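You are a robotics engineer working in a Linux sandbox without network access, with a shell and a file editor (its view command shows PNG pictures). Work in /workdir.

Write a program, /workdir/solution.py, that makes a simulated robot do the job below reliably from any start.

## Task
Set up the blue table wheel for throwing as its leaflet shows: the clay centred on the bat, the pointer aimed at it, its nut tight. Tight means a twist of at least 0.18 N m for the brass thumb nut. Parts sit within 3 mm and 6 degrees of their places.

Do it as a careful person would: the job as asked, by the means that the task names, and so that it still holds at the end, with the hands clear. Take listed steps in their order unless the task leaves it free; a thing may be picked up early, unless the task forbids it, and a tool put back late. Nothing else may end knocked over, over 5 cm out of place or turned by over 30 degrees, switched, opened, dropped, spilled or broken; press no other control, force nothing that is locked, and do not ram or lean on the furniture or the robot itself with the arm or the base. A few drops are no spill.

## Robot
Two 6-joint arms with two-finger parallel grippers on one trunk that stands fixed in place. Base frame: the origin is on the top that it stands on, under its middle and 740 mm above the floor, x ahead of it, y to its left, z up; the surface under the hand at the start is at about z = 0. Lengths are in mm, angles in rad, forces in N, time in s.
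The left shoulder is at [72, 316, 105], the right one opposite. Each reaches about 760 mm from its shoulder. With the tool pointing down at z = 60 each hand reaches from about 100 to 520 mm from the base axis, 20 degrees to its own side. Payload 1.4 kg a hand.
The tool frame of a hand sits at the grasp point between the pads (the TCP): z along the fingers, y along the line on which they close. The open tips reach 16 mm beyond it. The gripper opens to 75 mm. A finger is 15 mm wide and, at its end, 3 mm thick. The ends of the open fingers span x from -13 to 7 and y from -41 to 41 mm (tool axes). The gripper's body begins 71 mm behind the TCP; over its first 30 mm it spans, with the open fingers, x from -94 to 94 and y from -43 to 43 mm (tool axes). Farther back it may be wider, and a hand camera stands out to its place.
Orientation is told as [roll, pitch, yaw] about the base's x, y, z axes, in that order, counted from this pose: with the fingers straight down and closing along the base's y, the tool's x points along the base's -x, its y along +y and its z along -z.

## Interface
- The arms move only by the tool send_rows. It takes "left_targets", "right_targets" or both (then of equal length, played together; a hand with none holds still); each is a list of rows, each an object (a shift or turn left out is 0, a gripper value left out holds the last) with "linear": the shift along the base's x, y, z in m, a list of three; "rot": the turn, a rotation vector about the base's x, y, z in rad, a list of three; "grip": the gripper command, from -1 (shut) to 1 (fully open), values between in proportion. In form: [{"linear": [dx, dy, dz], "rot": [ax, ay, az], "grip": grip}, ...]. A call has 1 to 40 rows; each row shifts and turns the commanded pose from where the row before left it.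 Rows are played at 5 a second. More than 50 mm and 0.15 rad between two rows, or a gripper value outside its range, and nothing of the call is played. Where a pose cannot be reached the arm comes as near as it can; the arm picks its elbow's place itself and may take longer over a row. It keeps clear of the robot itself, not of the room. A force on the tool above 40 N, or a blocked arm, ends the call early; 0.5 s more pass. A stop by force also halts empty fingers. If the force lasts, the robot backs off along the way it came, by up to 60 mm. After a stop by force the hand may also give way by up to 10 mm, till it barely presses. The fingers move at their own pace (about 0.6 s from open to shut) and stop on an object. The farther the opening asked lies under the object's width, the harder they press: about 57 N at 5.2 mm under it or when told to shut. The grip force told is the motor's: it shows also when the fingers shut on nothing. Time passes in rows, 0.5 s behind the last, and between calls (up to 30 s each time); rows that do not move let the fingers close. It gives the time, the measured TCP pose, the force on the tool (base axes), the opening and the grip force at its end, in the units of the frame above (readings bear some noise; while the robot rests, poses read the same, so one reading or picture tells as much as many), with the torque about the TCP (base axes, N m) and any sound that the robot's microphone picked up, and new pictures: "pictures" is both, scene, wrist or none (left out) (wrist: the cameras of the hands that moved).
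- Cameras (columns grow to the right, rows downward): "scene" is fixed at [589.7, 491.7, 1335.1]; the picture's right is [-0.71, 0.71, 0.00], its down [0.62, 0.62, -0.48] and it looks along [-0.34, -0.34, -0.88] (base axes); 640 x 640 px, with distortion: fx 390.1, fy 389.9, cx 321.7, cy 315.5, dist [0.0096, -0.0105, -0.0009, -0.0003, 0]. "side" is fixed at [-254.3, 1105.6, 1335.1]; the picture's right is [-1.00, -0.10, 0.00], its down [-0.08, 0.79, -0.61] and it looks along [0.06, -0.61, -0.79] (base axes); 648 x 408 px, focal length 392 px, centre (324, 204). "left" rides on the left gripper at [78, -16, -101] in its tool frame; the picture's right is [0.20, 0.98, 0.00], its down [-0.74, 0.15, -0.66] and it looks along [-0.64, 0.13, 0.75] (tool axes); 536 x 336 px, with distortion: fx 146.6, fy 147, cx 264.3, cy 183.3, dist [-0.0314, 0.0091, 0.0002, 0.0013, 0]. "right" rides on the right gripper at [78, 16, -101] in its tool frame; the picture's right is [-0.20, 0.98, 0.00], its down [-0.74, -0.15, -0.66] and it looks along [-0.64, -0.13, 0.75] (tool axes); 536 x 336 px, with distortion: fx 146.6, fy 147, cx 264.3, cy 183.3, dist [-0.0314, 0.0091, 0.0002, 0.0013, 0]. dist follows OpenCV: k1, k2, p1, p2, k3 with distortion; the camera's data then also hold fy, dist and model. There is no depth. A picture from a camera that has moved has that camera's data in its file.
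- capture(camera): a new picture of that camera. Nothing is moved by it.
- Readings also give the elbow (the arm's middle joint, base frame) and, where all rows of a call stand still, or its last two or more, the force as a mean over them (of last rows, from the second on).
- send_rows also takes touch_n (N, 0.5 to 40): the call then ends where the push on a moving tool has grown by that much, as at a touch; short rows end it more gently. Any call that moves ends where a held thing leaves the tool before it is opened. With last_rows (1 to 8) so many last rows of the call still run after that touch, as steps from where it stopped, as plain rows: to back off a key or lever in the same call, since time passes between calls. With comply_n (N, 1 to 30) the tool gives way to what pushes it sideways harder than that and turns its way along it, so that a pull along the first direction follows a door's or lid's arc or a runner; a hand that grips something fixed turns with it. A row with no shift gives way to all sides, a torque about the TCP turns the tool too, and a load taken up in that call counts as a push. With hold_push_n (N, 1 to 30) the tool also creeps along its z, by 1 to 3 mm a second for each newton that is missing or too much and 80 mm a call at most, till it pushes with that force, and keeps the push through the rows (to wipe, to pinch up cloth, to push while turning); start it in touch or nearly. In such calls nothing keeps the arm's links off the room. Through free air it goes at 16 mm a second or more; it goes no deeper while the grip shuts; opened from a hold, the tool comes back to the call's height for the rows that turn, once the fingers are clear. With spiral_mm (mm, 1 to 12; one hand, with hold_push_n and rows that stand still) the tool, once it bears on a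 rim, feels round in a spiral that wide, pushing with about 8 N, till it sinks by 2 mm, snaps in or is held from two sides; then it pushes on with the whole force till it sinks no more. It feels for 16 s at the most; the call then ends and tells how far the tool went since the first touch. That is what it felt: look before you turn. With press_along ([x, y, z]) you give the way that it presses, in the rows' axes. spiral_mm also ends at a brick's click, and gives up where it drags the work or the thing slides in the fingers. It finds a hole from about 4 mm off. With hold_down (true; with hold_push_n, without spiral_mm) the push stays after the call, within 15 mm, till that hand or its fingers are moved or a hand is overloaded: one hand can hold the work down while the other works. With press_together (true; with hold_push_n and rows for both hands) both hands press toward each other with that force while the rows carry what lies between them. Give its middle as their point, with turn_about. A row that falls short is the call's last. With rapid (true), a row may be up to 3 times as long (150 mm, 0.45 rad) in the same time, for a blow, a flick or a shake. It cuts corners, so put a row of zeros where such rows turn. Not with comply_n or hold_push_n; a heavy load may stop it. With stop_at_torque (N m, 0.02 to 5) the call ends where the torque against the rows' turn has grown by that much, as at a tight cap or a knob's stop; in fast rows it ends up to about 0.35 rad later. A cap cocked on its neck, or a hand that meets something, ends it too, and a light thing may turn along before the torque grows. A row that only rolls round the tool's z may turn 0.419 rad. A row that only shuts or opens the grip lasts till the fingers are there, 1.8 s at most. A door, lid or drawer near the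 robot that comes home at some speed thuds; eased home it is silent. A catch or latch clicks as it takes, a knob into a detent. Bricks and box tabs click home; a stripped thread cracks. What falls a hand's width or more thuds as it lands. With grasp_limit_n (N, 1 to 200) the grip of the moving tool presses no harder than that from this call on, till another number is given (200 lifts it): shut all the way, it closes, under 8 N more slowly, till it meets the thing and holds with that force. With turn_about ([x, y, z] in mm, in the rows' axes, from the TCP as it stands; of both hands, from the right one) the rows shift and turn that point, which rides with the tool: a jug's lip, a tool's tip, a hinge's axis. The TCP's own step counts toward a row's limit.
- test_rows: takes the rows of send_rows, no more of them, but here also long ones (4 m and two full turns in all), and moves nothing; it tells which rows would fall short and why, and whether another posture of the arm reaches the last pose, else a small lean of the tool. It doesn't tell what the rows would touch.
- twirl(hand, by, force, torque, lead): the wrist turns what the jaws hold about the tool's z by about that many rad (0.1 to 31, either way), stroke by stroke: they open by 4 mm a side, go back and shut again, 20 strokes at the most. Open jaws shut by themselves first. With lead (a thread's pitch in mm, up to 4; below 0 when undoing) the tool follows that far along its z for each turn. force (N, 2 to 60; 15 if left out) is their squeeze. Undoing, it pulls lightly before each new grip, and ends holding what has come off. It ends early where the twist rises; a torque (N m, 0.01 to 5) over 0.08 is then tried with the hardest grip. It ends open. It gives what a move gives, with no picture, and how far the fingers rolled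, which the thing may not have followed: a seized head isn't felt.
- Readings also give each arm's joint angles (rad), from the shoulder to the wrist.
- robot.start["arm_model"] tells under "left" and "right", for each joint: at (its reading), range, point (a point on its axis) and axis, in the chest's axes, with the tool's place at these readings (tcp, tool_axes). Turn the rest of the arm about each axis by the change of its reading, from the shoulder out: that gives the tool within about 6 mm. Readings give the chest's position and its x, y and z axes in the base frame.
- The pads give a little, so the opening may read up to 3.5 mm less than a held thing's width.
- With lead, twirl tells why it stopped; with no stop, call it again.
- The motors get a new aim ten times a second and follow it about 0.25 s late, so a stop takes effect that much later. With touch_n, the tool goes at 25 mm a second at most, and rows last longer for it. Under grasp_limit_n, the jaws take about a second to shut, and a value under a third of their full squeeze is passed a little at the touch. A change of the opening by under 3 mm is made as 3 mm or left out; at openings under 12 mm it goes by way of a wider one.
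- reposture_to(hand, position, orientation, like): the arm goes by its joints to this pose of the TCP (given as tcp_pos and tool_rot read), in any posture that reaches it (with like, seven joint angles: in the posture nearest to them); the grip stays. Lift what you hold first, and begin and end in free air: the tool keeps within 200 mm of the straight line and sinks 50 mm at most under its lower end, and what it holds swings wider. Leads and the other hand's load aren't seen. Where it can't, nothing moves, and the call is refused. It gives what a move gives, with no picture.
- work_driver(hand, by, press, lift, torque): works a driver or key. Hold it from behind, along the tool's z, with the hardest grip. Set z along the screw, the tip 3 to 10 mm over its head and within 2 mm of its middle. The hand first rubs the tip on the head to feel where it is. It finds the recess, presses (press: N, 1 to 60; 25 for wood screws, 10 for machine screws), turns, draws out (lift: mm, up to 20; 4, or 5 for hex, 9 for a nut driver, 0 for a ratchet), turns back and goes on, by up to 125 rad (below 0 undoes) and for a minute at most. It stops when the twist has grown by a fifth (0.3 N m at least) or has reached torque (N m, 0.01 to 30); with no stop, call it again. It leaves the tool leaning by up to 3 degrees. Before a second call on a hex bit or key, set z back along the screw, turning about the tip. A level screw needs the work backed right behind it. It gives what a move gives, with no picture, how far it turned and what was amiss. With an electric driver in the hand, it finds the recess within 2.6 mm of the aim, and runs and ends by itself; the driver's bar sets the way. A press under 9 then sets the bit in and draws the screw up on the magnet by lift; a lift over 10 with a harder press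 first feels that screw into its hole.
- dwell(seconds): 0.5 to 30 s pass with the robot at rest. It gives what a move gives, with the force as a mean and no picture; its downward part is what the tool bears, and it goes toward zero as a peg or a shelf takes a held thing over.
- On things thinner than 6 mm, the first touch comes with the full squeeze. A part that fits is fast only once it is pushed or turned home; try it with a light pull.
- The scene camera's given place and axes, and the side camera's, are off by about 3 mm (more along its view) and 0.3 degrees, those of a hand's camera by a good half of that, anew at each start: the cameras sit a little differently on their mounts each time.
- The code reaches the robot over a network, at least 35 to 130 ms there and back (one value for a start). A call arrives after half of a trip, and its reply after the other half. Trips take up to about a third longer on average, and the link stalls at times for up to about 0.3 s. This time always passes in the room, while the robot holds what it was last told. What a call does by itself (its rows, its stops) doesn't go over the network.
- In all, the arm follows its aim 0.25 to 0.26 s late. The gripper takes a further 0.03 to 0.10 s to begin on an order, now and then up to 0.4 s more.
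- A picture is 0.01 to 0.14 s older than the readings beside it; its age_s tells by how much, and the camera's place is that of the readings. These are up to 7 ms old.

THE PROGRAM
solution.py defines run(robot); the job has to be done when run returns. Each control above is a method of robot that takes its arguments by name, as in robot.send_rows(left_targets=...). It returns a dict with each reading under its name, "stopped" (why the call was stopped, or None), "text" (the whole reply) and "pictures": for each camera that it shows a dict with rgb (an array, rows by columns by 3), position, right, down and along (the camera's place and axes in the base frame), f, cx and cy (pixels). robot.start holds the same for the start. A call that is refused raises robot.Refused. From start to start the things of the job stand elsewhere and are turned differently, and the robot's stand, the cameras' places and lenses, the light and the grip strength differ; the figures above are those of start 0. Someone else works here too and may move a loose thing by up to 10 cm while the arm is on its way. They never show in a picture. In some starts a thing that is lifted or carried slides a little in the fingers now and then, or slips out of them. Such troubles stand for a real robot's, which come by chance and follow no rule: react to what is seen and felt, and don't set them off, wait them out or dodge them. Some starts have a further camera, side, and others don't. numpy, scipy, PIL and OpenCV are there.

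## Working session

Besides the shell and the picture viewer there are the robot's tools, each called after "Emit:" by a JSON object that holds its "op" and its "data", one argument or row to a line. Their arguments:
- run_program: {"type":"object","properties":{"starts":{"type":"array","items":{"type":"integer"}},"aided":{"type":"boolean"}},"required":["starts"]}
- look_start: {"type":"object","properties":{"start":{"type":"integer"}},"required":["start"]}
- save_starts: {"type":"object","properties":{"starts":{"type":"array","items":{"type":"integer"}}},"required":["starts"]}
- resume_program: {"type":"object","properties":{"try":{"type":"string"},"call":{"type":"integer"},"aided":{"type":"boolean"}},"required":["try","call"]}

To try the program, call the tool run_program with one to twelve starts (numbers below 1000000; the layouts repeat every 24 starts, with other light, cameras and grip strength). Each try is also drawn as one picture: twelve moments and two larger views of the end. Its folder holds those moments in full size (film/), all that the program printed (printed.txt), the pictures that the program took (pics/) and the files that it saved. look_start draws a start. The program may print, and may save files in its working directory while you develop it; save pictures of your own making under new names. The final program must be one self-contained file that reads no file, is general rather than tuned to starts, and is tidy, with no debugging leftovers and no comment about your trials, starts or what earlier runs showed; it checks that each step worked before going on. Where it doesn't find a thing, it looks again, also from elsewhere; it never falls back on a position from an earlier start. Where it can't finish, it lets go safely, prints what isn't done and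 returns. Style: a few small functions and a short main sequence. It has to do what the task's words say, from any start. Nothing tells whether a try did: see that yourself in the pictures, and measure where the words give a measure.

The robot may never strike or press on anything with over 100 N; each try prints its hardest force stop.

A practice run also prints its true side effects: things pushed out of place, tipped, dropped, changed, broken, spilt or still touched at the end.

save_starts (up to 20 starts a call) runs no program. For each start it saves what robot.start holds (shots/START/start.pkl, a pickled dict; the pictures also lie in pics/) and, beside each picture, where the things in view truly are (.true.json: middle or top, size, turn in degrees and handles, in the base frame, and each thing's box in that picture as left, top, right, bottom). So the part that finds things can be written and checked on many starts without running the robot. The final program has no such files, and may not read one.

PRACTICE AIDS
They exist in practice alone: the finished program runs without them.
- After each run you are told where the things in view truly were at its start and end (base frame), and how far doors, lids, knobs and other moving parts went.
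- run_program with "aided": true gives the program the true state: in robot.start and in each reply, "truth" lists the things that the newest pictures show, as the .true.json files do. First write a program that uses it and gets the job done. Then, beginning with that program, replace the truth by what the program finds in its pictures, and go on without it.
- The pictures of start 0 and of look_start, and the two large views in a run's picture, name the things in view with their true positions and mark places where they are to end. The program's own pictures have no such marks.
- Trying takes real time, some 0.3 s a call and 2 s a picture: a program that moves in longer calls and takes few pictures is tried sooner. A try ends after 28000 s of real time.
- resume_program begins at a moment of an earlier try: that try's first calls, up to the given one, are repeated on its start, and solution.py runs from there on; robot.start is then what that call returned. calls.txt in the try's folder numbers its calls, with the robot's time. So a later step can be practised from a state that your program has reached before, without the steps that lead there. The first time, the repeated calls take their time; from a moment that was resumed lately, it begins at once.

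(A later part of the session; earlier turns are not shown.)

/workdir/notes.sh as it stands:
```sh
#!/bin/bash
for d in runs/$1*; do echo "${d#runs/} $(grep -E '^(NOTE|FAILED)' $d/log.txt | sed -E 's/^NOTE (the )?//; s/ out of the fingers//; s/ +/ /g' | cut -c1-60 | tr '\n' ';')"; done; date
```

Emit:
{"op": "run_program", "data": {
  "starts": [235,244,245,246,247,248,249,250,251,252,253,254]
}}

```text
start 235: the program ran to its end; ended at 2035 s after 825 calls; force stops 0; side effects: none; picture: runs/061_start235/film.png
truly, at the start (base frame, mm): splash pan half middle [390.0, 349.0, 20.0], turned 1.0 degrees; splash pan half middle [385.0, 495.0, 20.0], turned 0.0 degrees; aluminium head middle [303.0, -110.0, 10.0], turned -80.0 degrees; small red bat middle [498.0, -102.0, 33.0], turned -90.0 degrees; stiff clay ball middle [174.0, -243.0, 22.0], turned -99.0 degrees; bat pin middle [368.0, -266.0, 29.0], turned -107.0 degrees; bat pin middle [411.0, -279.0, 29.0], turned -107.0 degrees; gauge post middle [459.0, -293.0, 72.0], turned -107.0 degrees; gauge pointer middle [546.0, 410.0, 8.0], turned -86.0 degrees; brass thumb nut middle [635.0, -146.0, 7.0], turned -80.0 degrees; pin rack middle [416.0, -280.0, 15.0], turned -107.0 degrees; blue bar die middle [416.0, -370.0, 5.0], turned -90.0 degrees; red strap die middle [338.0, -370.0, 5.0], turned -90.0 degrees; white piston middle [495.0, -370.0, 19.0], turned -90.0 degrees; table wheel middle [380.0, 130.0, 56.0], turned -90.0 degrees; banded barrel middle [360.0, -460.0, 37.0], turned -90.0 degrees
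truly, at the end (base frame, mm): splash pan half middle [318.0, 129.0, 86.0], turned 90.0 degrees; splash pan half middle [440.0, 131.0, 86.0], turned -90.0 degrees; aluminium head middle [380.0, 130.0, 104.0], turned -90.0 degrees; small red bat middle [379.0, 131.0, 119.0], turned -90.0 degrees; stiff clay ball middle [380.0, 130.0, 145.0], turned -115.0 degrees; bat pin middle [380.0, 73.0, 113.0], turned -75.0 degrees; gauge post middle [482.0, 28.0, 134.0], turned -49.0 degrees; gauge pointer middle [449.0, 59.0, 183.0], turned -44.0 degrees; brass thumb nut middle [482.0, 28.0, 198.0], turned -72.0 degrees; banded barrel middle [360.0, -460.0, 37.0], turned -90.0 degrees; red strap die middle [338.0, -370.0, 5.0], turned -90.0 degrees; die ring middle [265.0, -460.0, 7.0], turned -90.0 degrees; yellow coil die middle [260.0, -370.0, 5.0], turned -90.0 degrees; blue bar die middle [416.0, -370.0, 5.0], turned -90.0 degrees; clay slug middle [475.0, -455.0, 24.0], turned -90.0 degrees; pin rack middle [416.0, -281.0, 15.0], turned -107.0 degrees

start 244: the program ran to its end; ended at 1108 s after 620 calls; force stops 0; side effects: none; picture: runs/061_start244/film.png
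truly, at the start (base frame, mm): splash pan half middle [327.0, 449.0, 20.0], turned 1.0 degrees; splash pan half middle [378.0, 606.0, 20.0], turned 0.0 degrees; aluminium head middle [236.0, -6.0, 10.0], turned -87.0 degrees; small red bat middle [489.0, -3.0, 33.0], turned -90.0 degrees; stiff clay ball middle [165.0, -147.0, 22.0], turned -82.0 degrees; bat pin middle [339.0, -138.0, 29.0], turned -100.0 degrees; bat pin middle [384.0, -146.0, 29.0], turned -100.0 degrees; gauge post middle [433.0, -154.0, 72.0], turned -100.0 degrees; gauge pointer middle [544.0, 421.0, 8.0], turned -76.0 degrees; brass thumb nut middle [645.0, -67.0, 7.0], turned -91.0 degrees; table wheel middle [380.0, 230.0, 56.0], turned -90.0 degrees; banded barrel middle [360.0, -360.0, 37.0], turned -90.0 degrees; blue bar die middle [416.0, -270.0, 5.0], turned -90.0 degrees; red strap die middle [338.0, -270.0, 5.0], turned -90.0 degrees; clay slug middle [475.0, -355.0, 24.0], turned -90.0 degrees; white piston middle [495.0, -270.0, 19.0], turned -90.0 degrees
truly, at the end (base frame, mm): splash pan half middle [319.0, 229.0, 86.0], turned 91.0 degrees; splash pan half middle [442.0, 230.0, 86.0], turned -90.0 degrees; aluminium head middle [380.0, 230.0, 104.0], turned -91.0 degrees; small red bat middle [380.0, 230.0, 119.0], turned -90.0 degrees; stiff clay ball middle [380.0, 230.0, 145.0], turned -13.0 degrees; bat pin middle [379.0, 173.0, 113.0], turned -47.0 degrees; gauge post middle [482.0, 129.0, 134.0], turned -43.0 degrees; gauge pointer middle [450.0, 160.0, 183.0], turned -45.0 degrees; brass thumb nut middle [481.0, 129.0, 198.0], turned -160.0 degrees; banded barrel middle [360.0, -360.0, 37.0], turned -90.0 degrees; die ring middle [265.0, -360.0, 7.0], turned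 -90.0 degrees; clay slug middle [475.0, -355.0, 24.0], turned -90.0 degrees; red strap die middle [338.0, -270.0, 5.0], turned -90.0 degrees; table wheel middle [380.0, 230.0, 56.0], turned -90.0 degrees; yellow coil die middle [260.0, -270.0, 5.0], turned -90.0 degrees; blue bar die middle [416.0, -270.0, 5.0], turned -90.0 degrees

start 245: the program ran to its end; ended at 1638 s after 812 calls; force stops 0; side effects: none; picture: runs/061_start245/film.png
truly, at the start (base frame, mm): splash pan half middle [391.0, 334.0, 20.0], turned -1.0 degrees; splash pan half middle [384.0, 488.0, 20.0], turned 3.0 degrees; aluminium head middle [282.0, -92.0, 10.0], turned -94.0 degrees; small red bat middle [495.0, -101.0, 33.0], turned -86.0 degrees; stiff clay ball middle [145.0, -181.0, 22.0], turned -106.0 degrees; bat pin middle [338.0, -233.0, 29.0], turned -95.0 degrees; bat pin middle [383.0, -237.0, 29.0], turned -95.0 degrees; gauge post middle [433.0, -241.0, 72.0], turned -95.0 degrees; gauge pointer middle [568.0, 395.0, 8.0], turned -90.0 degrees; brass thumb nut middle [646.0, -128.0, 7.0], turned -81.0 degrees; pin rack middle [388.0, -237.0, 15.0], turned -95.0 degrees; blue bar die middle [416.0, -370.0, 5.0], turned -90.0 degrees; red strap die middle [338.0, -370.0, 5.0], turned -90.0 degrees; white piston middle [495.0, -370.0, 19.0], turned -90.0 degrees; banded barrel middle [360.0, -460.0, 37.0], turned -90.0 degrees; table wheel middle [380.0, 130.0, 56.0], turned -90.0 degrees
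truly, at the end (base frame, mm): splash pan half middle [319.0, 130.0, 86.0], turned 90.0 degrees; splash pan half middle [440.0, 131.0, 86.0], turned -90.0 degrees; aluminium head middle [380.0, 130.0, 104.0], turned -89.0 degrees; small red bat middle [381.0, 129.0, 119.0], turned -89.0 degrees; stiff clay ball middle [380.0, 130.0, 145.0], turned 7.0 degrees; bat pin middle [382.0, 72.0, 113.0], turned -58.0 degrees; gauge post middle [482.0, 28.0, 134.0], turned -45.0 degrees; gauge pointer middle [450.0, 59.0, 183.0], turned -45.0 degrees; brass thumb nut middle [482.0, 28.0, 198.0], turned -112.0 degrees; banded barrel middle [360.0, -460.0, 37.0], turned -90.0 degrees; red strap die middle [338.0, -370.0, 5.0], turned -90.0 degrees; die ring middle [265.0, -460.0, 7.0], turned -90.0 degrees; yellow coil die middle [260.0, -370.0, 5.0], turned -90.0 degrees; blue bar die middle [416.0, -370.0, 5.0], turned -90.0 degrees; clay slug middle [475.0, -455.0, 24.0], turned -90.0 degrees; white piston middle [495.0, -370.0, 19.0], turned -90.0 degrees

start 246: the program ran to its end; ended at 1173 s after 628 calls; force stops 0; side effects: none; picture: runs/061_start246/film.png
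truly, at the start (base frame, mm): splash pan half middle [363.0, 348.0, 20.0], turned 1.0 degrees; splash pan half middle [365.0, 500.0, 20.0], turned 3.0 degrees; aluminium head middle [280.0, -113.0, 10.0], turned -91.0 degrees; small red bat middle [490.0, -113.0, 33.0], turned -85.0 degrees; stiff clay ball middle [235.0, -239.0, 22.0], turned -78.0 degrees; bat pin middle [352.0, -249.0, 29.0], turned -107.0 degrees; bat pin middle [395.0, -261.0, 29.0], turned -107.0 degrees; gauge post middle [443.0, -276.0, 72.0], turned -107.0 degrees; gauge pointer middle [557.0, 417.0, 8.0], turned -122.0 degrees; brass thumb nut middle [629.0, -205.0, 7.0], turned -101.0 degrees; pin rack middle [400.0, -263.0, 15.0], turned -107.0 degrees; blue bar die middle [416.0, -370.0, 5.0], turned -90.0 degrees; red strap die middle [338.0, -370.0, 5.0], turned -90.0 degrees; white piston middle [495.0, -370.0, 19.0], turned -90.0 degrees; table wheel middle [380.0, 130.0, 56.0], turned -90.0 degrees; banded barrel middle [360.0, -460.0, 37.0], turned -90.0 degrees
truly, at the end (base frame, mm): splash pan half middle [318.0, 130.0, 86.0], turned 90.0 degrees; splash pan half middle [440.0, 131.0, 86.0], turned -90.0 degrees; aluminium head middle [380.0, 130.0, 104.0], turned -90.0 degrees; small red bat middle [379.0, 131.0, 119.0], turned -90.0 degrees; stiff clay ball middle [379.0, 131.0, 145.0], turned -76.0 degrees; bat pin middle [379.0, 73.0, 113.0], turned -61.0 degrees; gauge post middle [481.0, 29.0, 134.0], turned -45.0 degrees; gauge pointer middle [449.0, 61.0, 183.0], turned -45.0 degrees; brass thumb nut middle [480.0, 30.0, 198.0], turned -69.0 degrees; banded barrel middle [360.0, -460.0, 37.0], turned -90.0 degrees; red strap die middle [338.0, -370.0, 5.0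], turned -90.0 degrees; die ring middle [265.0, -460.0, 7.0], turned -90.0 degrees; yellow coil die middle [260.0, -370.0, 5.0], turned -90.0 degrees; blue bar die middle [416.0, -370.0, 5.0], turned -90.0 degrees; clay slug middle [475.0, -455.0, 24.0], turned -90.0 degrees; pin rack middle [400.0, -263.0, 15.0], turned -107.0 degrees

start 247: the program ran to its end; ended at 1396 s after 718 calls; force stops 0; side effects: none; picture: runs/061_start247/film.png
truly, at the start (base frame, mm): splash pan half middle [389.0, 347.0, 20.0], turned -4.0 degrees; splash pan half middle [341.0, 501.0, 20.0], turned 2.0 degrees; aluminium head middle [246.0, -104.0, 10.0], turned -97.0 degrees; small red bat middle [492.0, -110.0, 33.0], turned -94.0 degrees; stiff clay ball middle [253.0, -280.0, 22.0], turned -117.0 degrees; bat pin middle [357.0, -248.0, 29.0], turned -118.0 degrees; bat pin middle [397.0, -269.0, 29.0], turned -118.0 degrees; gauge post middle [441.0, -293.0, 72.0], turned -118.0 degrees; gauge pointer middle [547.0, 415.0, 8.0], turned -94.0 degrees; brass thumb nut middle [557.0, -244.0, 7.0], turned -121.0 degrees; pin rack middle [402.0, -272.0, 15.0], turned -118.0 degrees; blue bar die middle [416.0, -370.0, 5.0], turned -90.0 degrees; red strap die middle [338.0, -370.0, 5.0], turned -90.0 degrees; white piston middle [495.0, -370.0, 19.0], turned -90.0 degrees; banded barrel middle [360.0, -460.0, 37.0], turned -90.0 degrees; table wheel middle [380.0, 130.0, 56.0], turned -90.0 degrees
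truly, at the end (base frame, mm): splash pan half middle [318.0, 129.0, 86.0], turned 90.0 degrees; splash pan half middle [440.0, 131.0, 86.0], turned -90.0 degrees; aluminium head middle [380.0, 130.0, 104.0], turned -90.0 degrees; small red bat middle [379.0, 131.0, 119.0], turned -90.0 degrees; stiff clay ball middle [380.0, 131.0, 145.0], turned -122.0 degrees; bat pin middle [380.0, 73.0, 113.0], turned -75.0 degrees; gauge post middle [482.0, 28.0, 134.0], turned -42.0 degrees; gauge pointer middle [450.0, 60.0, 183.0], turned -45.0 degrees; brass thumb nut middle [481.0, 29.0, 198.0], turned -79.0 degrees; banded barrel middle [360.0, -460.0, 37.0], turned -90.0 degrees; red strap die middle [338.0, -370.0, 5.0], turned -90.0 degrees; die ring middle [265.0, -460.0, 7.0], turned -90.0 degrees; yellow coil die middle [260.0, -370.0, 5.0], turned -90.0 degrees; blue bar die middle [416.0, -370.0, 5.0], turned -90.0 degrees; clay slug middle [475.0, -455.0, 24.0], turned -90.0 degrees; pin rack middle [402.0, -271.0, 15.0], turned -118.0 degrees

start 248: the program ran to its end; ended at 1127 s after 629 calls; force stops 0; side effects: none; picture: runs/061_start248/film.png
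truly, at the start (base frame, mm): splash pan half middle [392.0, 347.0, 20.0], turned 1.0 degrees; splash pan half middle [380.0, 499.0, 20.0], turned 0.0 degrees; aluminium head middle [293.0, -98.0, 10.0], turned -80.0 degrees; small red bat middle [495.0, -104.0, 33.0], turned -90.0 degrees; stiff clay ball middle [205.0, -241.0, 22.0], turned -107.0 degrees; bat pin middle [370.0, -266.0, 29.0], turned -98.0 degrees; bat pin middle [414.0, -272.0, 29.0], turned -98.0 degrees; gauge post middle [464.0, -279.0, 72.0], turned -98.0 degrees; gauge pointer middle [555.0, 346.0, 8.0], turned -95.0 degrees; brass thumb nut middle [537.0, -260.0, 7.0], turned -62.0 degrees; pin rack middle [419.0, -272.0, 15.0], turned -98.0 degrees; blue bar die middle [416.0, -370.0, 5.0], turned -90.0 degrees; red strap die middle [338.0, -370.0, 5.0], turned -90.0 degrees; white piston middle [495.0, -370.0, 19.0], turned -90.0 degrees; banded barrel middle [360.0, -460.0, 37.0], turned -90.0 degrees; table wheel middle [380.0, 130.0, 56.0], turned -90.0 degrees
truly, at the end (base frame, mm): splash pan half middle [319.0, 129.0, 86.0], turned 90.0 degrees; splash pan half middle [441.0, 130.0, 86.0], turned -90.0 degrees; aluminium head middle [380.0, 130.0, 104.0], turned -90.0 degrees; small red bat middle [380.0, 131.0, 119.0], turned -90.0 degrees; stiff clay ball middle [381.0, 132.0, 145.0], turned -147.0 degrees; bat pin middle [380.0, 73.0, 113.0], turned -61.0 degrees; gauge post middle [481.0, 29.0, 134.0], turned -43.0 degrees; gauge pointer middle [450.0, 61.0, 183.0], turned -46.0 degrees; brass thumb nut middle [481.0, 29.0, 198.0], turned -94.0 degrees; banded barrel middle [360.0, -460.0, 37.0], turned -90.0 degrees; red strap die middle [338.0, -370.0, 5.0], turned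 -90.0 degrees; die ring middle [265.0, -460.0, 7.0], turned -90.0 degrees; yellow coil die middle [260.0, -370.0, 5.0], turned -90.0 degrees; blue bar die middle [416.0, -370.0, 5.0], turned -90.0 degrees; clay slug middle [475.0, -455.0, 24.0], turned -90.0 degrees; pin rack middle [419.0, -272.0, 15.0], turned -98.0 degrees

start 249: the program ran to its end; ended at 1279 s after 685 calls; force stops 0; side effects: none; picture: runs/061_start249/film.png
truly, at the start (base frame, mm): splash pan half middle [334.0, 455.0, 20.0], turned 0.0 degrees; splash pan half middle [380.0, 599.0, 20.0], turned 0.0 degrees; aluminium head middle [290.0, -19.0, 10.0], turned -89.0 degrees; small red bat middle [488.0, 1.0, 33.0], turned -95.0 degrees; stiff clay ball middle [186.0, -160.0, 22.0], turned -78.0 degrees; bat pin middle [351.0, -148.0, 29.0], turned -97.0 degrees; bat pin middle [396.0, -154.0, 29.0], turned -97.0 degrees; gauge post middle [445.0, -160.0, 72.0], turned -97.0 degrees; gauge pointer middle [522.0, 447.0, 8.0], turned -85.0 degrees; brass thumb nut middle [630.0, -73.0, 7.0], turned -93.0 degrees; banded barrel middle [360.0, -360.0, 37.0], turned -90.0 degrees; blue bar die middle [416.0, -270.0, 5.0], turned -90.0 degrees; red strap die middle [338.0, -270.0, 5.0], turned -90.0 degrees; clay slug middle [475.0, -355.0, 24.0], turned -90.0 degrees; white piston middle [495.0, -270.0, 19.0], turned -90.0 degrees; pin rack middle [400.0, -154.0, 15.0], turned -97.0 degrees
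truly, at the end (base frame, mm): splash pan half middle [319.0, 229.0, 86.0], turned 90.0 degrees; splash pan half middle [440.0, 231.0, 86.0], turned -90.0 degrees; aluminium head middle [380.0, 230.0, 104.0], turned -90.0 degrees; small red bat middle [380.0, 229.0, 119.0], turned -90.0 degrees; stiff clay ball middle [380.0, 229.0, 145.0], turned 52.0 degrees; bat pin middle [380.0, 172.0, 113.0], turned -91.0 degrees; gauge post middle [482.0, 129.0, 134.0], turned -46.0 degrees; gauge pointer middle [450.0, 160.0, 183.0], turned -45.0 degrees; brass thumb nut middle [481.0, 129.0, 198.0], turned -158.0 degrees; banded barrel middle [360.0, -360.0, 37.0], turned -90.0 degrees; die ring middle [265.0, -360.0, 7.0], turned -90.0 degrees; clay slug middle [475.0, -355.0, 24.0], turned -90.0 degrees; red strap die middle [338.0, -270.0, 5.0], turned -90.0 degrees; table wheel middle [380.0, 230.0, 56.0], turned -90.0 degrees; yellow coil die middle [260.0, -270.0, 5.0], turned -90.0 degrees; blue bar die middle [416.0, -270.0, 5.0], turned -90.0 degrees

start 250: the program ran to its end; ended at 1239 s after 614 calls; force stops 0; side effects: none; picture: runs/061_start250/film.png
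truly, at the start (base frame, mm): splash pan half middle [311.0, 441.0, 20.0], turned 4.0 degrees; splash pan half middle [343.0, 593.0, 20.0], turned 3.0 degrees; aluminium head middle [261.0, 6.0, 10.0], turned -90.0 degrees; small red bat middle [486.0, 9.0, 33.0], turned -90.0 degrees; stiff clay ball middle [232.0, -165.0, 22.0], turned -87.0 degrees; bat pin middle [356.0, -148.0, 29.0], turned -103.0 degrees; bat pin middle [400.0, -158.0, 29.0], turned -103.0 degrees; gauge post middle [448.0, -169.0, 72.0], turned -103.0 degrees; gauge pointer middle [487.0, 434.0, 8.0], turned -68.0 degrees; brass thumb nut middle [526.0, -176.0, 7.0], turned -117.0 degrees; banded barrel middle [360.0, -360.0, 37.0], turned -90.0 degrees; blue bar die middle [416.0, -270.0, 5.0], turned -90.0 degrees; red strap die middle [338.0, -270.0, 5.0], turned -90.0 degrees; clay slug middle [475.0, -355.0, 24.0], turned -90.0 degrees; white piston middle [495.0, -270.0, 19.0], turned -90.0 degrees; pin rack middle [405.0, -159.0, 15.0], turned -103.0 degrees
truly, at the end (base frame, mm): splash pan half middle [319.0, 230.0, 86.0], turned 90.0 degrees; splash pan half middle [442.0, 230.0, 86.0], turned -90.0 degrees; aluminium head middle [380.0, 230.0, 104.0], turned -90.0 degrees; small red bat middle [380.0, 229.0, 119.0], turned -90.0 degrees; stiff clay ball middle [380.0, 230.0, 145.0], turned -63.0 degrees; bat pin middle [380.0, 172.0, 113.0], turned -90.0 degrees; gauge post middle [482.0, 128.0, 134.0], turned -50.0 degrees; gauge pointer middle [450.0, 159.0, 183.0], turned -44.0 degrees; brass thumb nut middle [482.0, 128.0, 198.0], turned -88.0 degrees; banded barrel middle [360.0, -360.0, 37.0], turned -90.0 degrees; die ring middle [265.0, -360.0, 7.0], turned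 -90.0 degrees; clay slug middle [475.0, -355.0, 24.0], turned -90.0 degrees; red strap die middle [338.0, -270.0, 5.0], turned -90.0 degrees; table wheel middle [380.0, 230.0, 56.0], turned -90.0 degrees; yellow coil die middle [260.0, -270.0, 5.0], turned -90.0 degrees; blue bar die middle [416.0, -270.0, 5.0], turned -90.0 degrees

start 251: the program ran to its end; ended at 1141 s after 646 calls; force stops 0; side effects: none; picture: runs/061_start251/film.png
truly, at the start (base frame, mm): splash pan half middle [332.0, 439.0, 20.0], turned 2.0 degrees; splash pan half middle [370.0, 592.0, 20.0], turned -5.0 degrees; aluminium head middle [317.0, -14.0, 10.0], turned -89.0 degrees; small red bat middle [494.0, 3.0, 33.0], turned -90.0 degrees; stiff clay ball middle [274.0, -164.0, 22.0], turned -65.0 degrees; bat pin middle [353.0, -145.0, 29.0], turned -99.0 degrees; bat pin middle [398.0, -152.0, 29.0], turned -99.0 degrees; gauge post middle [447.0, -160.0, 72.0], turned -99.0 degrees; gauge pointer middle [509.0, 434.0, 8.0], turned -113.0 degrees; brass thumb nut middle [575.0, -156.0, 7.0], turned -67.0 degrees; banded barrel middle [360.0, -360.0, 37.0], turned -90.0 degrees; blue bar die middle [416.0, -270.0, 5.0], turned -90.0 degrees; red strap die middle [338.0, -270.0, 5.0], turned -90.0 degrees; clay slug middle [475.0, -355.0, 24.0], turned -90.0 degrees; white piston middle [495.0, -270.0, 19.0], turned -90.0 degrees; pin rack middle [403.0, -153.0, 15.0], turned -99.0 degrees
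truly, at the end (base frame, mm): splash pan half middle [318.0, 230.0, 86.0], turned 90.0 degrees; splash pan half middle [440.0, 231.0, 86.0], turned -90.0 degrees; aluminium head middle [380.0, 230.0, 104.0], turned -91.0 degrees; small red bat middle [380.0, 231.0, 119.0], turned -90.0 degrees; stiff clay ball middle [379.0, 230.0, 145.0], turned -7.0 degrees; bat pin middle [380.0, 172.0, 113.0], turned -92.0 degrees; gauge post middle [482.0, 128.0, 134.0], turned -43.0 degrees; gauge pointer middle [451.0, 160.0, 183.0], turned -45.0 degrees; brass thumb nut middle [482.0, 128.0, 198.0], turned -116.0 degrees; banded barrel middle [360.0, -360.0, 37.0], turned -90.0 degrees; die ring middle [265.0, -360.0, 7.0], turned -90.0 degrees; clay slug middle [475.0, -355.0, 24.0], turned -90.0 degrees; table wheel middle [380.0, 230.0, 56.0], turned -90.0 degrees; red strap die middle [338.0, -270.0, 5.0], turned -90.0 degrees; yellow coil die middle [260.0, -270.0, 5.0], turned -90.0 degrees; blue bar die middle [416.0, -270.0, 5.0], turned -90.0 degrees

start 252: the program ran to its end; ended at 1151 s after 604 calls; force stops 0; side effects: none; picture: runs/061_start252/film.png
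truly, at the start (base frame, mm): splash pan half middle [388.0, 450.0, 20.0], turned 0.0 degrees; splash pan half middle [380.0, 599.0, 20.0], turned 0.0 degrees; aluminium head middle [274.0, -15.0, 10.0], turned -87.0 degrees; small red bat middle [492.0, 1.0, 33.0], turned -86.0 degrees; stiff clay ball middle [219.0, -159.0, 22.0], turned -86.0 degrees; bat pin middle [340.0, -153.0, 29.0], turned -106.0 degrees; bat pin middle [383.0, -165.0, 29.0], turned -106.0 degrees; gauge post middle [431.0, -179.0, 72.0], turned -106.0 degrees; gauge pointer middle [550.0, 421.0, 8.0], turned -84.0 degrees; brass thumb nut middle [660.0, -112.0, 7.0], turned -90.0 degrees; table wheel middle [380.0, 230.0, 56.0], turned -90.0 degrees; banded barrel middle [360.0, -360.0, 37.0], turned -90.0 degrees; blue bar die middle [416.0, -270.0, 5.0], turned -90.0 degrees; red strap die middle [338.0, -270.0, 5.0], turned -90.0 degrees; clay slug middle [475.0, -355.0, 24.0], turned -90.0 degrees; white piston middle [495.0, -270.0, 19.0], turned -90.0 degrees
truly, at the end (base frame, mm): splash pan half middle [319.0, 229.0, 86.0], turned 90.0 degrees; splash pan half middle [441.0, 231.0, 86.0], turned -90.0 degrees; aluminium head middle [381.0, 230.0, 104.0], turned -90.0 degrees; small red bat middle [381.0, 230.0, 119.0], turned -91.0 degrees; stiff clay ball middle [380.0, 230.0, 145.0], turned 3.0 degrees; bat pin middle [381.0, 172.0, 113.0], turned -92.0 degrees; gauge post middle [482.0, 128.0, 134.0], turned -44.0 degrees; gauge pointer middle [451.0, 160.0, 183.0], turned -45.0 degrees; brass thumb nut middle [482.0, 128.0, 198.0], turned -180.0 degrees; banded barrel middle [360.0, -360.0, 37.0], turned -90.0 degrees; die ring middle [265.0, -360.0, 7.0], turned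 -90.0 degrees; clay slug middle [475.0, -355.0, 24.0], turned -90.0 degrees; red strap die middle [338.0, -270.0, 5.0], turned -90.0 degrees; table wheel middle [380.0, 230.0, 56.0], turned -90.0 degrees; yellow coil die middle [260.0, -270.0, 5.0], turned -90.0 degrees; blue bar die middle [416.0, -270.0, 5.0], turned -90.0 degrees

start 253: the program ran to its end; ended at 1190 s after 630 calls; force stops 0; side effects: none; picture: runs/061_start253/film.png
truly, at the start (base frame, mm): splash pan half middle [384.0, 354.0, 20.0], turned 4.0 degrees; splash pan half middle [380.0, 499.0, 20.0], turned 0.0 degrees; aluminium head middle [263.0, -112.0, 10.0], turned -90.0 degrees; small red bat middle [498.0, -102.0, 33.0], turned -90.0 degrees; stiff clay ball middle [250.0, -258.0, 22.0], turned -80.0 degrees; bat pin middle [347.0, -280.0, 29.0], turned -66.0 degrees; bat pin middle [388.0, -262.0, 29.0], turned -66.0 degrees; gauge post middle [433.0, -241.0, 72.0], turned -66.0 degrees; gauge pointer middle [556.0, 266.0, 8.0], turned -99.0 degrees; brass thumb nut middle [636.0, -198.0, 7.0], turned -65.0 degrees; pin rack middle [392.0, -260.0, 15.0], turned -66.0 degrees; blue bar die middle [416.0, -370.0, 5.0], turned -90.0 degrees; red strap die middle [338.0, -370.0, 5.0], turned -90.0 degrees; white piston middle [495.0, -370.0, 19.0], turned -90.0 degrees; banded barrel middle [360.0, -460.0, 37.0], turned -90.0 degrees; table wheel middle [380.0, 130.0, 56.0], turned -90.0 degrees
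truly, at the end (base frame, mm): splash pan half middle [319.0, 129.0, 86.0], turned 90.0 degrees; splash pan half middle [441.0, 131.0, 86.0], turned -90.0 degrees; aluminium head middle [380.0, 130.0, 104.0], turned -90.0 degrees; small red bat middle [381.0, 130.0, 119.0], turned -90.0 degrees; stiff clay ball middle [380.0, 131.0, 145.0], turned -79.0 degrees; bat pin middle [381.0, 73.0, 113.0], turned -75.0 degrees; gauge post middle [482.0, 29.0, 134.0], turned -47.0 degrees; gauge pointer middle [450.0, 60.0, 183.0], turned -44.0 degrees; brass thumb nut middle [481.0, 29.0, 198.0], turned -42.0 degrees; banded barrel middle [360.0, -460.0, 37.0], turned -90.0 degrees; red strap die middle [338.0, -370.0, 5.0], turned -90.0 degrees; die ring middle [265.0, -460.0, 7.0], turned -90.0 degrees; yellow coil die middle [260.0, -370.0, 5.0], turned -90.0 degrees; blue bar die middle [416.0, -370.0, 5.0], turned -90.0 degrees; clay slug middle [475.0, -455.0, 24.0], turned -90.0 degrees; pin rack middle [393.0, -260.0, 15.0], turned -66.0 degrees

start 254: the program ran to its end; ended at 1132 s after 648 calls; force stops 0; side effects: none; picture: runs/061_start254/film.png
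truly, at the start (base frame, mm): splash pan half middle [364.0, 445.0, 20.0], turned 2.0 degrees; splash pan half middle [385.0, 599.0, 20.0], turned 4.0 degrees; aluminium head middle [271.0, -5.0, 10.0], turned -98.0 degrees; small red bat middle [498.0, -2.0, 33.0], turned -90.0 degrees; stiff clay ball middle [209.0, -157.0, 22.0], turned -73.0 degrees; bat pin middle [356.0, -168.0, 29.0], turned -89.0 degrees; bat pin middle [401.0, -168.0, 29.0], turned -89.0 degrees; gauge post middle [451.0, -167.0, 72.0], turned -89.0 degrees; gauge pointer middle [568.0, 514.0, 8.0], turned -115.0 degrees; brass thumb nut middle [629.0, -79.0, 7.0], turned -58.0 degrees; banded barrel middle [360.0, -360.0, 37.0], turned -90.0 degrees; blue bar die middle [416.0, -270.0, 5.0], turned -90.0 degrees; red strap die middle [338.0, -270.0, 5.0], turned -90.0 degrees; clay slug middle [475.0, -355.0, 24.0], turned -90.0 degrees; white piston middle [495.0, -270.0, 19.0], turned -90.0 degrees; pin rack middle [406.0, -168.0, 15.0], turned -89.0 degrees
truly, at the end (base frame, mm): splash pan half middle [319.0, 229.0, 86.0], turned 90.0 degrees; splash pan half middle [441.0, 231.0, 86.0], turned -90.0 degrees; aluminium head middle [380.0, 230.0, 104.0], turned -90.0 degrees; small red bat middle [379.0, 231.0, 119.0], turned -90.0 degrees; stiff clay ball middle [379.0, 231.0, 145.0], turned 33.0 degrees; bat pin middle [379.0, 173.0, 113.0], turned -90.0 degrees; gauge post middle [482.0, 128.0, 134.0], turned -42.0 degrees; gauge pointer middle [450.0, 159.0, 183.0], turned -45.0 degrees; brass thumb nut middle [482.0, 128.0, 198.0], turned -109.0 degrees; banded barrel middle [360.0, -360.0, 37.0], turned -90.0 degrees; die ring middle [265.0, -360.0, 7.0], turned -90.0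 degrees; clay slug middle [475.0, -355.0, 24.0], turned -90.0 degrees; red strap die middle [338.0, -270.0, 5.0], turned -90.0 degrees; table wheel middle [380.0, 230.0, 56.0], turned -90.0 degrees; yellow coil die middle [260.0, -270.0, 5.0], turned -90.0 degrees; blue bar die middle [416.0, -270.0, 5.0], turned -90.0 degrees
```

```bash
cd /workdir && ./notes.sh 061; for d in runs/061*; do echo "${d#*start}: $(grep -E 'CLAY' $d/log.txt | sed -E 's/np.float64\(([0-9.]{4})[0-9]*\)/\1/g; s/ +/ /g') $(grep AIM $d/log.txt | sed -E 's/[][]/ /g' | awk '{printf "(%s %s %s %s)", $2,$3,$4,$8}')"; done
```

```text
061_start235 pin is not where it was put;ball slipped;ball cannot be reached so;ball cannot be reached so;ball cannot be reached so;ball may have rolled;pointer slipped;
061_start244 off its seat [-1.36 0.32 -1.02 0.37 -0.29 -0.11] -1.0;
061_start245 no clear way for the left arm;ball cannot be reached so;no clear way for the left arm;
061_start246 head is not where it was;
061_start247 head slipped;off its seat [-1.73 -0.82 -0.17 -0.71 -0.51 0.28] -0.2;pointer slipped;
061_start248 off its seat [ 1.26 -1.07 -0.37 -0.07 1.17 -0.34] -0.4;
061_start249 ball is not where it was;
061_start250 no clear way for the left arm;ball slipped;
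061_start251 
061_start252 nut slipped;
061_start253 no clear way for the right arm;
061_start254 
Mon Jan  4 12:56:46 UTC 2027
235:  CLAY [0.82, 0.69] [ 1.08 -0.98 0.05] [ 0.93 -0.59 145.19] (0.78 -1.28 0.08 1.36)(0.77 -1.23 0.12 1.34)(0.81 -1.25 0.08 0.72)(0.8 -1.66 0.13 0.29)(0.8 -1.25 0.21 0.89)
244:  CLAY [0.79, 0.69] [-0.17 -0.13 0.11] [ -0.42 -0.18 145.52] (0.92 -1.04 0.28 -6.05)(0.93 -1.02 0.32 -6.12)(0.93 0.14 0.23 -0.4)
245:  CLAY [0.84, 0.76] [ 0.22 -0.1 -0.04] [ 0.54 -0.67 144.79] (0.91 -1.22 0.87 -4.88)(0.92 -1.1 0.88 -4.94)(0.91 -0.71 0.57 -0.58)
246:  CLAY [0.79, 0.53] [-0.33 0.63 -0.2 ] [ -1.28 1.41 145.33] (0.86 -0.28 0.74 -3.32)(0.86 -0.16 0.77 -3.37)(0.87 0.76 0.81 -0.45)
247:  CLAY [0.70, 0.72] [ 0.55 -0.15 0.02] [ 0.29 0.7 145.4 ] (0.92 0.23 0.54 -5.58)(0.93 0.13 0.68 -5.75)(0.91 -0.66 0.54 -0.58)
248:  CLAY [0.63, 0.67] [ 0.68 0.53 -0.13] [ 0.6 1.4 145.47] (0.9 0.82 0.11 -5.8)(0.91 0.84 0.07 -5.83)(0.9 0.5 0.13 -1.25)
249:  CLAY [0.81, 0.63] [ 0.52 -0.77 -0.07] [ 0.47 -1.23 145.25] (0.83 -1.41 0.61 -2.82)(0.85 -1.15 0.52 -2.71)(0.84 -0.13 0.48 -0.44)
250:  CLAY [0.66, 0.68] [-0.07 0.07 0.04] [ -0.56 -0.39 145.55] (0.92 -0.55 0.84 1.71)(0.93 -0.58 0.96 1.66)(0.9 -0.76 0.53 1.22)
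251:  CLAY [0.72, 0.57] [ 0.04 0.19 -0.03] [ -0.04 0.5 145.3 ] (0.91 -0.24 0.2 -7.75)(0.87 -1.33 1.07 1.53)(0.91 -1.31 0.29 3.39)(0.91 -1.77 0.67 5.5)(0.92 -0.24 0.31 -4.56)(0.91 -0.85 -0.18 0.08)
252:  CLAY [0.69, 0.52] [0.02 0.27 0.01] [ 0.21 0.11 145.32] (0.93 -0.38 0.17 -4.81)(0.94 -0.32 0.19 -4.89)(0.93 -0.59 0.36 -0.8)
253:  CLAY [0.67, 0.68] [ 0.2 0.82 -0.09] [ 0.04 0.92 145.25] (0.91 -1.01 0.96 -1.86)(0.9 -0.98 1.05 -1.78)(0.92 -0.36 0.97 0.49)
254:  CLAY [0.67, 0.75] [0.2 0.75 0.09] [ -0.56 1.3 145.46] (0.95 -0.27 0.23 -6.87)(0.94 -0.27 0.29 -6.95)(0.92 -0.65 0.36 -0.07)
```

```bash
cd /workdir && for n in 235 245 250 253; do echo "== $n"; grep -B4 -E "NOTE (the ball cannot|no clear)" runs/061_start$n/log.txt | grep -vE "^ +(look|route)" | sed -E 's/ +/ /g; s/ M \[[^]]*\]//' | cut -c1-190; done; grep -E "PLAN ball|FOUND ball" runs/061_start235/log.txt runs/061_start245/log.txt | sed -E 's/ +/ /g' | cut -c15-140
```

```text
== 235
255 t603.1 r n2 {'touch_n': 10} at [ 172.9 -241.6 42.2] want [ -0.7 0.1 -10. ] lag [ 0.7 -0.1 10. ] F [-0.1 0.8 0.2] w 74.6 0.2 ["right hand out of reach, approached as far as the arm can: r
256 t603.9 r n3 {'touch_n': 10} at [ 172.9 -241.6 42.2] want [ -1. 0.2 -14.3] lag [ 1. -0.2 14.3] F [-0.9 0. 1. ] w 74.6 0.1 ["right hand out of reach, approached as far as the arm can: row 
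257 t604.6 r n1 at [ 172.9 -241.6 42.2] want [0. 0. 0.] lag [0. 0. 0.] F [-0.2 0.2 0.4] w 74.6 0.0 
258 t606.2 r n5 at [ 173. -241.7 91.1] want [ 0.7 -0.3 50. ] lag [ 0. -0.1 -1. ] F [-0.8 -0.6 -1.3] w 74.6 0.0 
NOTE the ball cannot be reached so
--
280 t736.7 r n1 {'touch_n': 10} at [ 173. -241.8 62.2] want [-0.2 0.5 -5.4] lag [ 0.2 -0.5 5.4] F [-0.4 0.5 0.4] w 74.6 0.0 ["right hand out of reach, approached as far as the arm can: row 1
281 t737.5 r n2 {'touch_n': 10} at [ 173. -241.8 62.2] want [-0.2 0.7 -7.8] lag [ 0.2 -0.7 7.8] F [0.5 0.5 1.6] w 74.6 0.1 ["right hand out of reach, approached as far as the arm can: row 1 
282 t738.3 r n1 at [ 173. -241.8 62.2] want [0. 0. 0.] lag [0. 0. 0.] F [-0.2 1. 1.1] w 74.6 0.1 
283 t739.8 r n5 at [ 173.5 -241.2 111.3] want [ 0.6 -0.2 50. ] lag [ 0.6 0.7 -0.8] F [ 1.1 -0.5 -0.8] w 74.6 0.0 
NOTE the ball cannot be reached so
--
307 t866.4 r n5 {'touch_n': 10} at [ 175. -244.2 55. ] want [ -1.6 -0.6 -27.4] lag [ 1.6 0.6 27.4] F [0.2 2.2 0. ] w 74.6 0.0 ["right hand out of reach, approached as far as the arm can: row
308 t867.2 r n5 {'touch_n': 10} at [ 175. -244.2 55. ] want [ -1.6 -0.6 -27.4] lag [ 1.6 0.6 27.4] F [1.3 1.7 1.4] w 74.6 0.0 ["right hand out of reach, approached as far as the arm can: row
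309 t868.0 r n1 at [ 175. -244.2 55. ] want [0. 0. 0.] lag [0. 0. 0.] F [1.3 1.2 1.3] w 74.6 0.0 
310 t869.5 r n5 at [ 173. -246. 103.8] want [ 0.7 -0.4 50. ] lag [-2. -1.9 -1.4] F [-0.1 -0.3 -1.3] w 74.6 0.0 
NOTE the ball cannot be reached so
== 245
322 t522.6 l n1 {'grasp_limit_n': 6} at [ 148.2 -177. 25.9] want [0. 0. 0.] lag [0. 0.1 0.1] F [-0.2 0.1 0.8] w 50.9 6.2 
323 t523.6 l n2 at [ 147.5 -174.8 28.7] want [ 0.1 -0.2 6.4] lag [-0.7 1.9 -3.1] F [ 0.9 0.8 -2.2] w 50.9 6.6 
324 t524.4 l n1 at [ 147.8 -174. 43.2] want [ 0.2 0.2 15. ] lag [ 0.3 0.7 -0.6] F [ 0.4 0. -2.3] w 50.9 6.7 
NOTE no clear way for the left arm
--
352 t646.8 r n2 {'touch_n': 10} at [ 138.2 -177.6 36.6] want [ 0.3 -0.2 -6.3] lag [-0.3 0.1 6.3] F [-0.5 -0.5 0.3] w 74.9 0.0 ["right hand out of reach, approached as far as the arm can: row
353 t647.6 r n2 {'touch_n': 10} at [ 138.2 -177.6 36.6] want [ 0.5 -0.1 -9. ] lag [-0.5 0.1 9. ] F [-0.5 -0.5 0.1] w 74.9 0.0 ["right hand out of reach, approached as far as the arm can: row
354 t648.3 r n1 at [ 138.2 -177.6 36.6] want [0. 0. 0.] lag [0. 0. 0.] F [-0.1 -0.2 -0.3] w 74.9 0.0 
355 t650.1 r n6 at [ 137.3 -177.7 85.3] want [ 1.3 -0.4 50.1] lag [-0.8 0.3 -1.1] F [ 0.3 -0.1 -0.9] w 74.9 0.0 
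NOTE the ball cannot be reached so
--
386 t793.8 l n1 {'grasp_limit_n': 6} at [ 146. -174.6 26.8] want [0. 0. 0.] lag [-0.7 -1.6 1. ] F [ 0.8 -1. 0.1] w 50.9 6.7 
387 t794.8 l n2 at [ 145.2 -171.8 29.3] want [ 0.1 -0.2 6.4] lag [-0.9 2.7 -3.5] F [ 0.4 -0.4 -2.2] w 50.9 7.1 
388 t795.5 l n1 at [ 145.1 -171.8 45.1] want [ 0.2 0.2 15. ] lag [-0.1 0. 0.7] F [ 0.4 0.7 -2.2] w 50.9 7.0 
NOTE no clear way for the left arm
== 250
28 t74.1 l n1 {'grasp_limit_n': 200} at [361.7 489.8 33.5] want [0. 0. 0.] lag [-0.5 -0.5 -0.3] F [0. 0.4 2.7] w 3.6 55.2 
29 t75.5 l n4 at [363.9 491.3 52.5] want [ 0.1 -0.2 22.1] lag [ 2.2 1.5 -3. ] F [ 0.4 0.2 -1.6] w 3.6 54.7 
30 t76.3 l n1 at [363.5 491.6 66.6] want [ 0.1 -0. 15. ] lag [-0.3 0.4 -0.9] F [ 0.6 0.6 -2. ] w 3.6 54.7 
NOTE no clear way for the left arm
== 253
174 t309.9 r n1 {'grasp_limit_n': 200} at [ 428.4 -108. 45. ] want [0. 0. 0.] lag [0.1 0.1 0.1] F [1.1 0.2 1.2] w 17.0 57.8 
175 t311.1 r n3 at [ 427.7 -109.3 59.1] want [ 0.4 0.1 16.3] lag [-0.9 -1.4 -2. ] F [ 0. 0.6 -2.4] w 17.0 57.5 
176 t311.8 r n1 at [ 426.9 -108.7 74.8] want [ 0.1 0. 15. ] lag [-0.8 0.6 0.7] F [ 2.4 1.3 -1.4] w 17.0 58.1 
NOTE no clear way for the right arm
235/log.txt:PLAN ball right 0.47 True [ -1.9 1.1 28. 44.1 164.5 -3.9]
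235/log.txt: FOUND ball [ 173.9 -242.8 -0.1 -0. -0. 58. ]
235/log.txt:PLAN ball right 0.48 True [ 0. 2.2 28. 122. 122. -10.7]
235/log.txt: FOUND ball [ 174.3 -242.4 -0.1 -0. -0.1 63. ]
235/log.txt:PLAN ball right 0.53 True [ 0.4 1.7 27. 142.8 109.6 -0. ]
235/log.txt: FOUND ball [ 174.1 -242.6 -0.1 -0.1 -0. 121.6]
235/log.txt:PLAN ball right 0.08 True [ -1.9 1.1 28. 44.1 164.5 -3.9]
235/log.txt: FOUND ball [ 174. -242.7 -0.1 -0. -0. 29.9]
235/log.txt:PLAN ball right 0.05 True [ -0.4 -1.7 27. -109.6 142.8 0. ]
235/log.txt: FOUND ball [ 280.9 -104. -0.1 -0. 0. -59.3]
235/log.txt:PLAN ball left 0.96 False [ -3.2 0. 28.5 0. 160. 0. ]
245/log.txt:PLAN ball left 0.71 False [ 3.1 5.4 26.7 125. 72.1 -58.3]
245/log.txt: FOUND ball [ 144.5 -179.2 -0. 0. -0. 93.6]
245/log.txt:PLAN ball right 0.79 False [ 1.4 5.4 27.8 118.9 91.2 -43.3]
245/log.txt: FOUND ball [ 144.1 -179. -0. 0. -0. 7.5]
245/log.txt:PLAN ball left 0.71 False [ 4.4 4.4 26.7 136.9 56.7 -63.9]
245/log.txt: FOUND ball [380.1 349.7 -0.5 -0. 0. 176.9]
245/log.txt:PLAN ball left 0.96 False [ 0.8 -3.1 28.5 -131.9 101.2 23.3]
```

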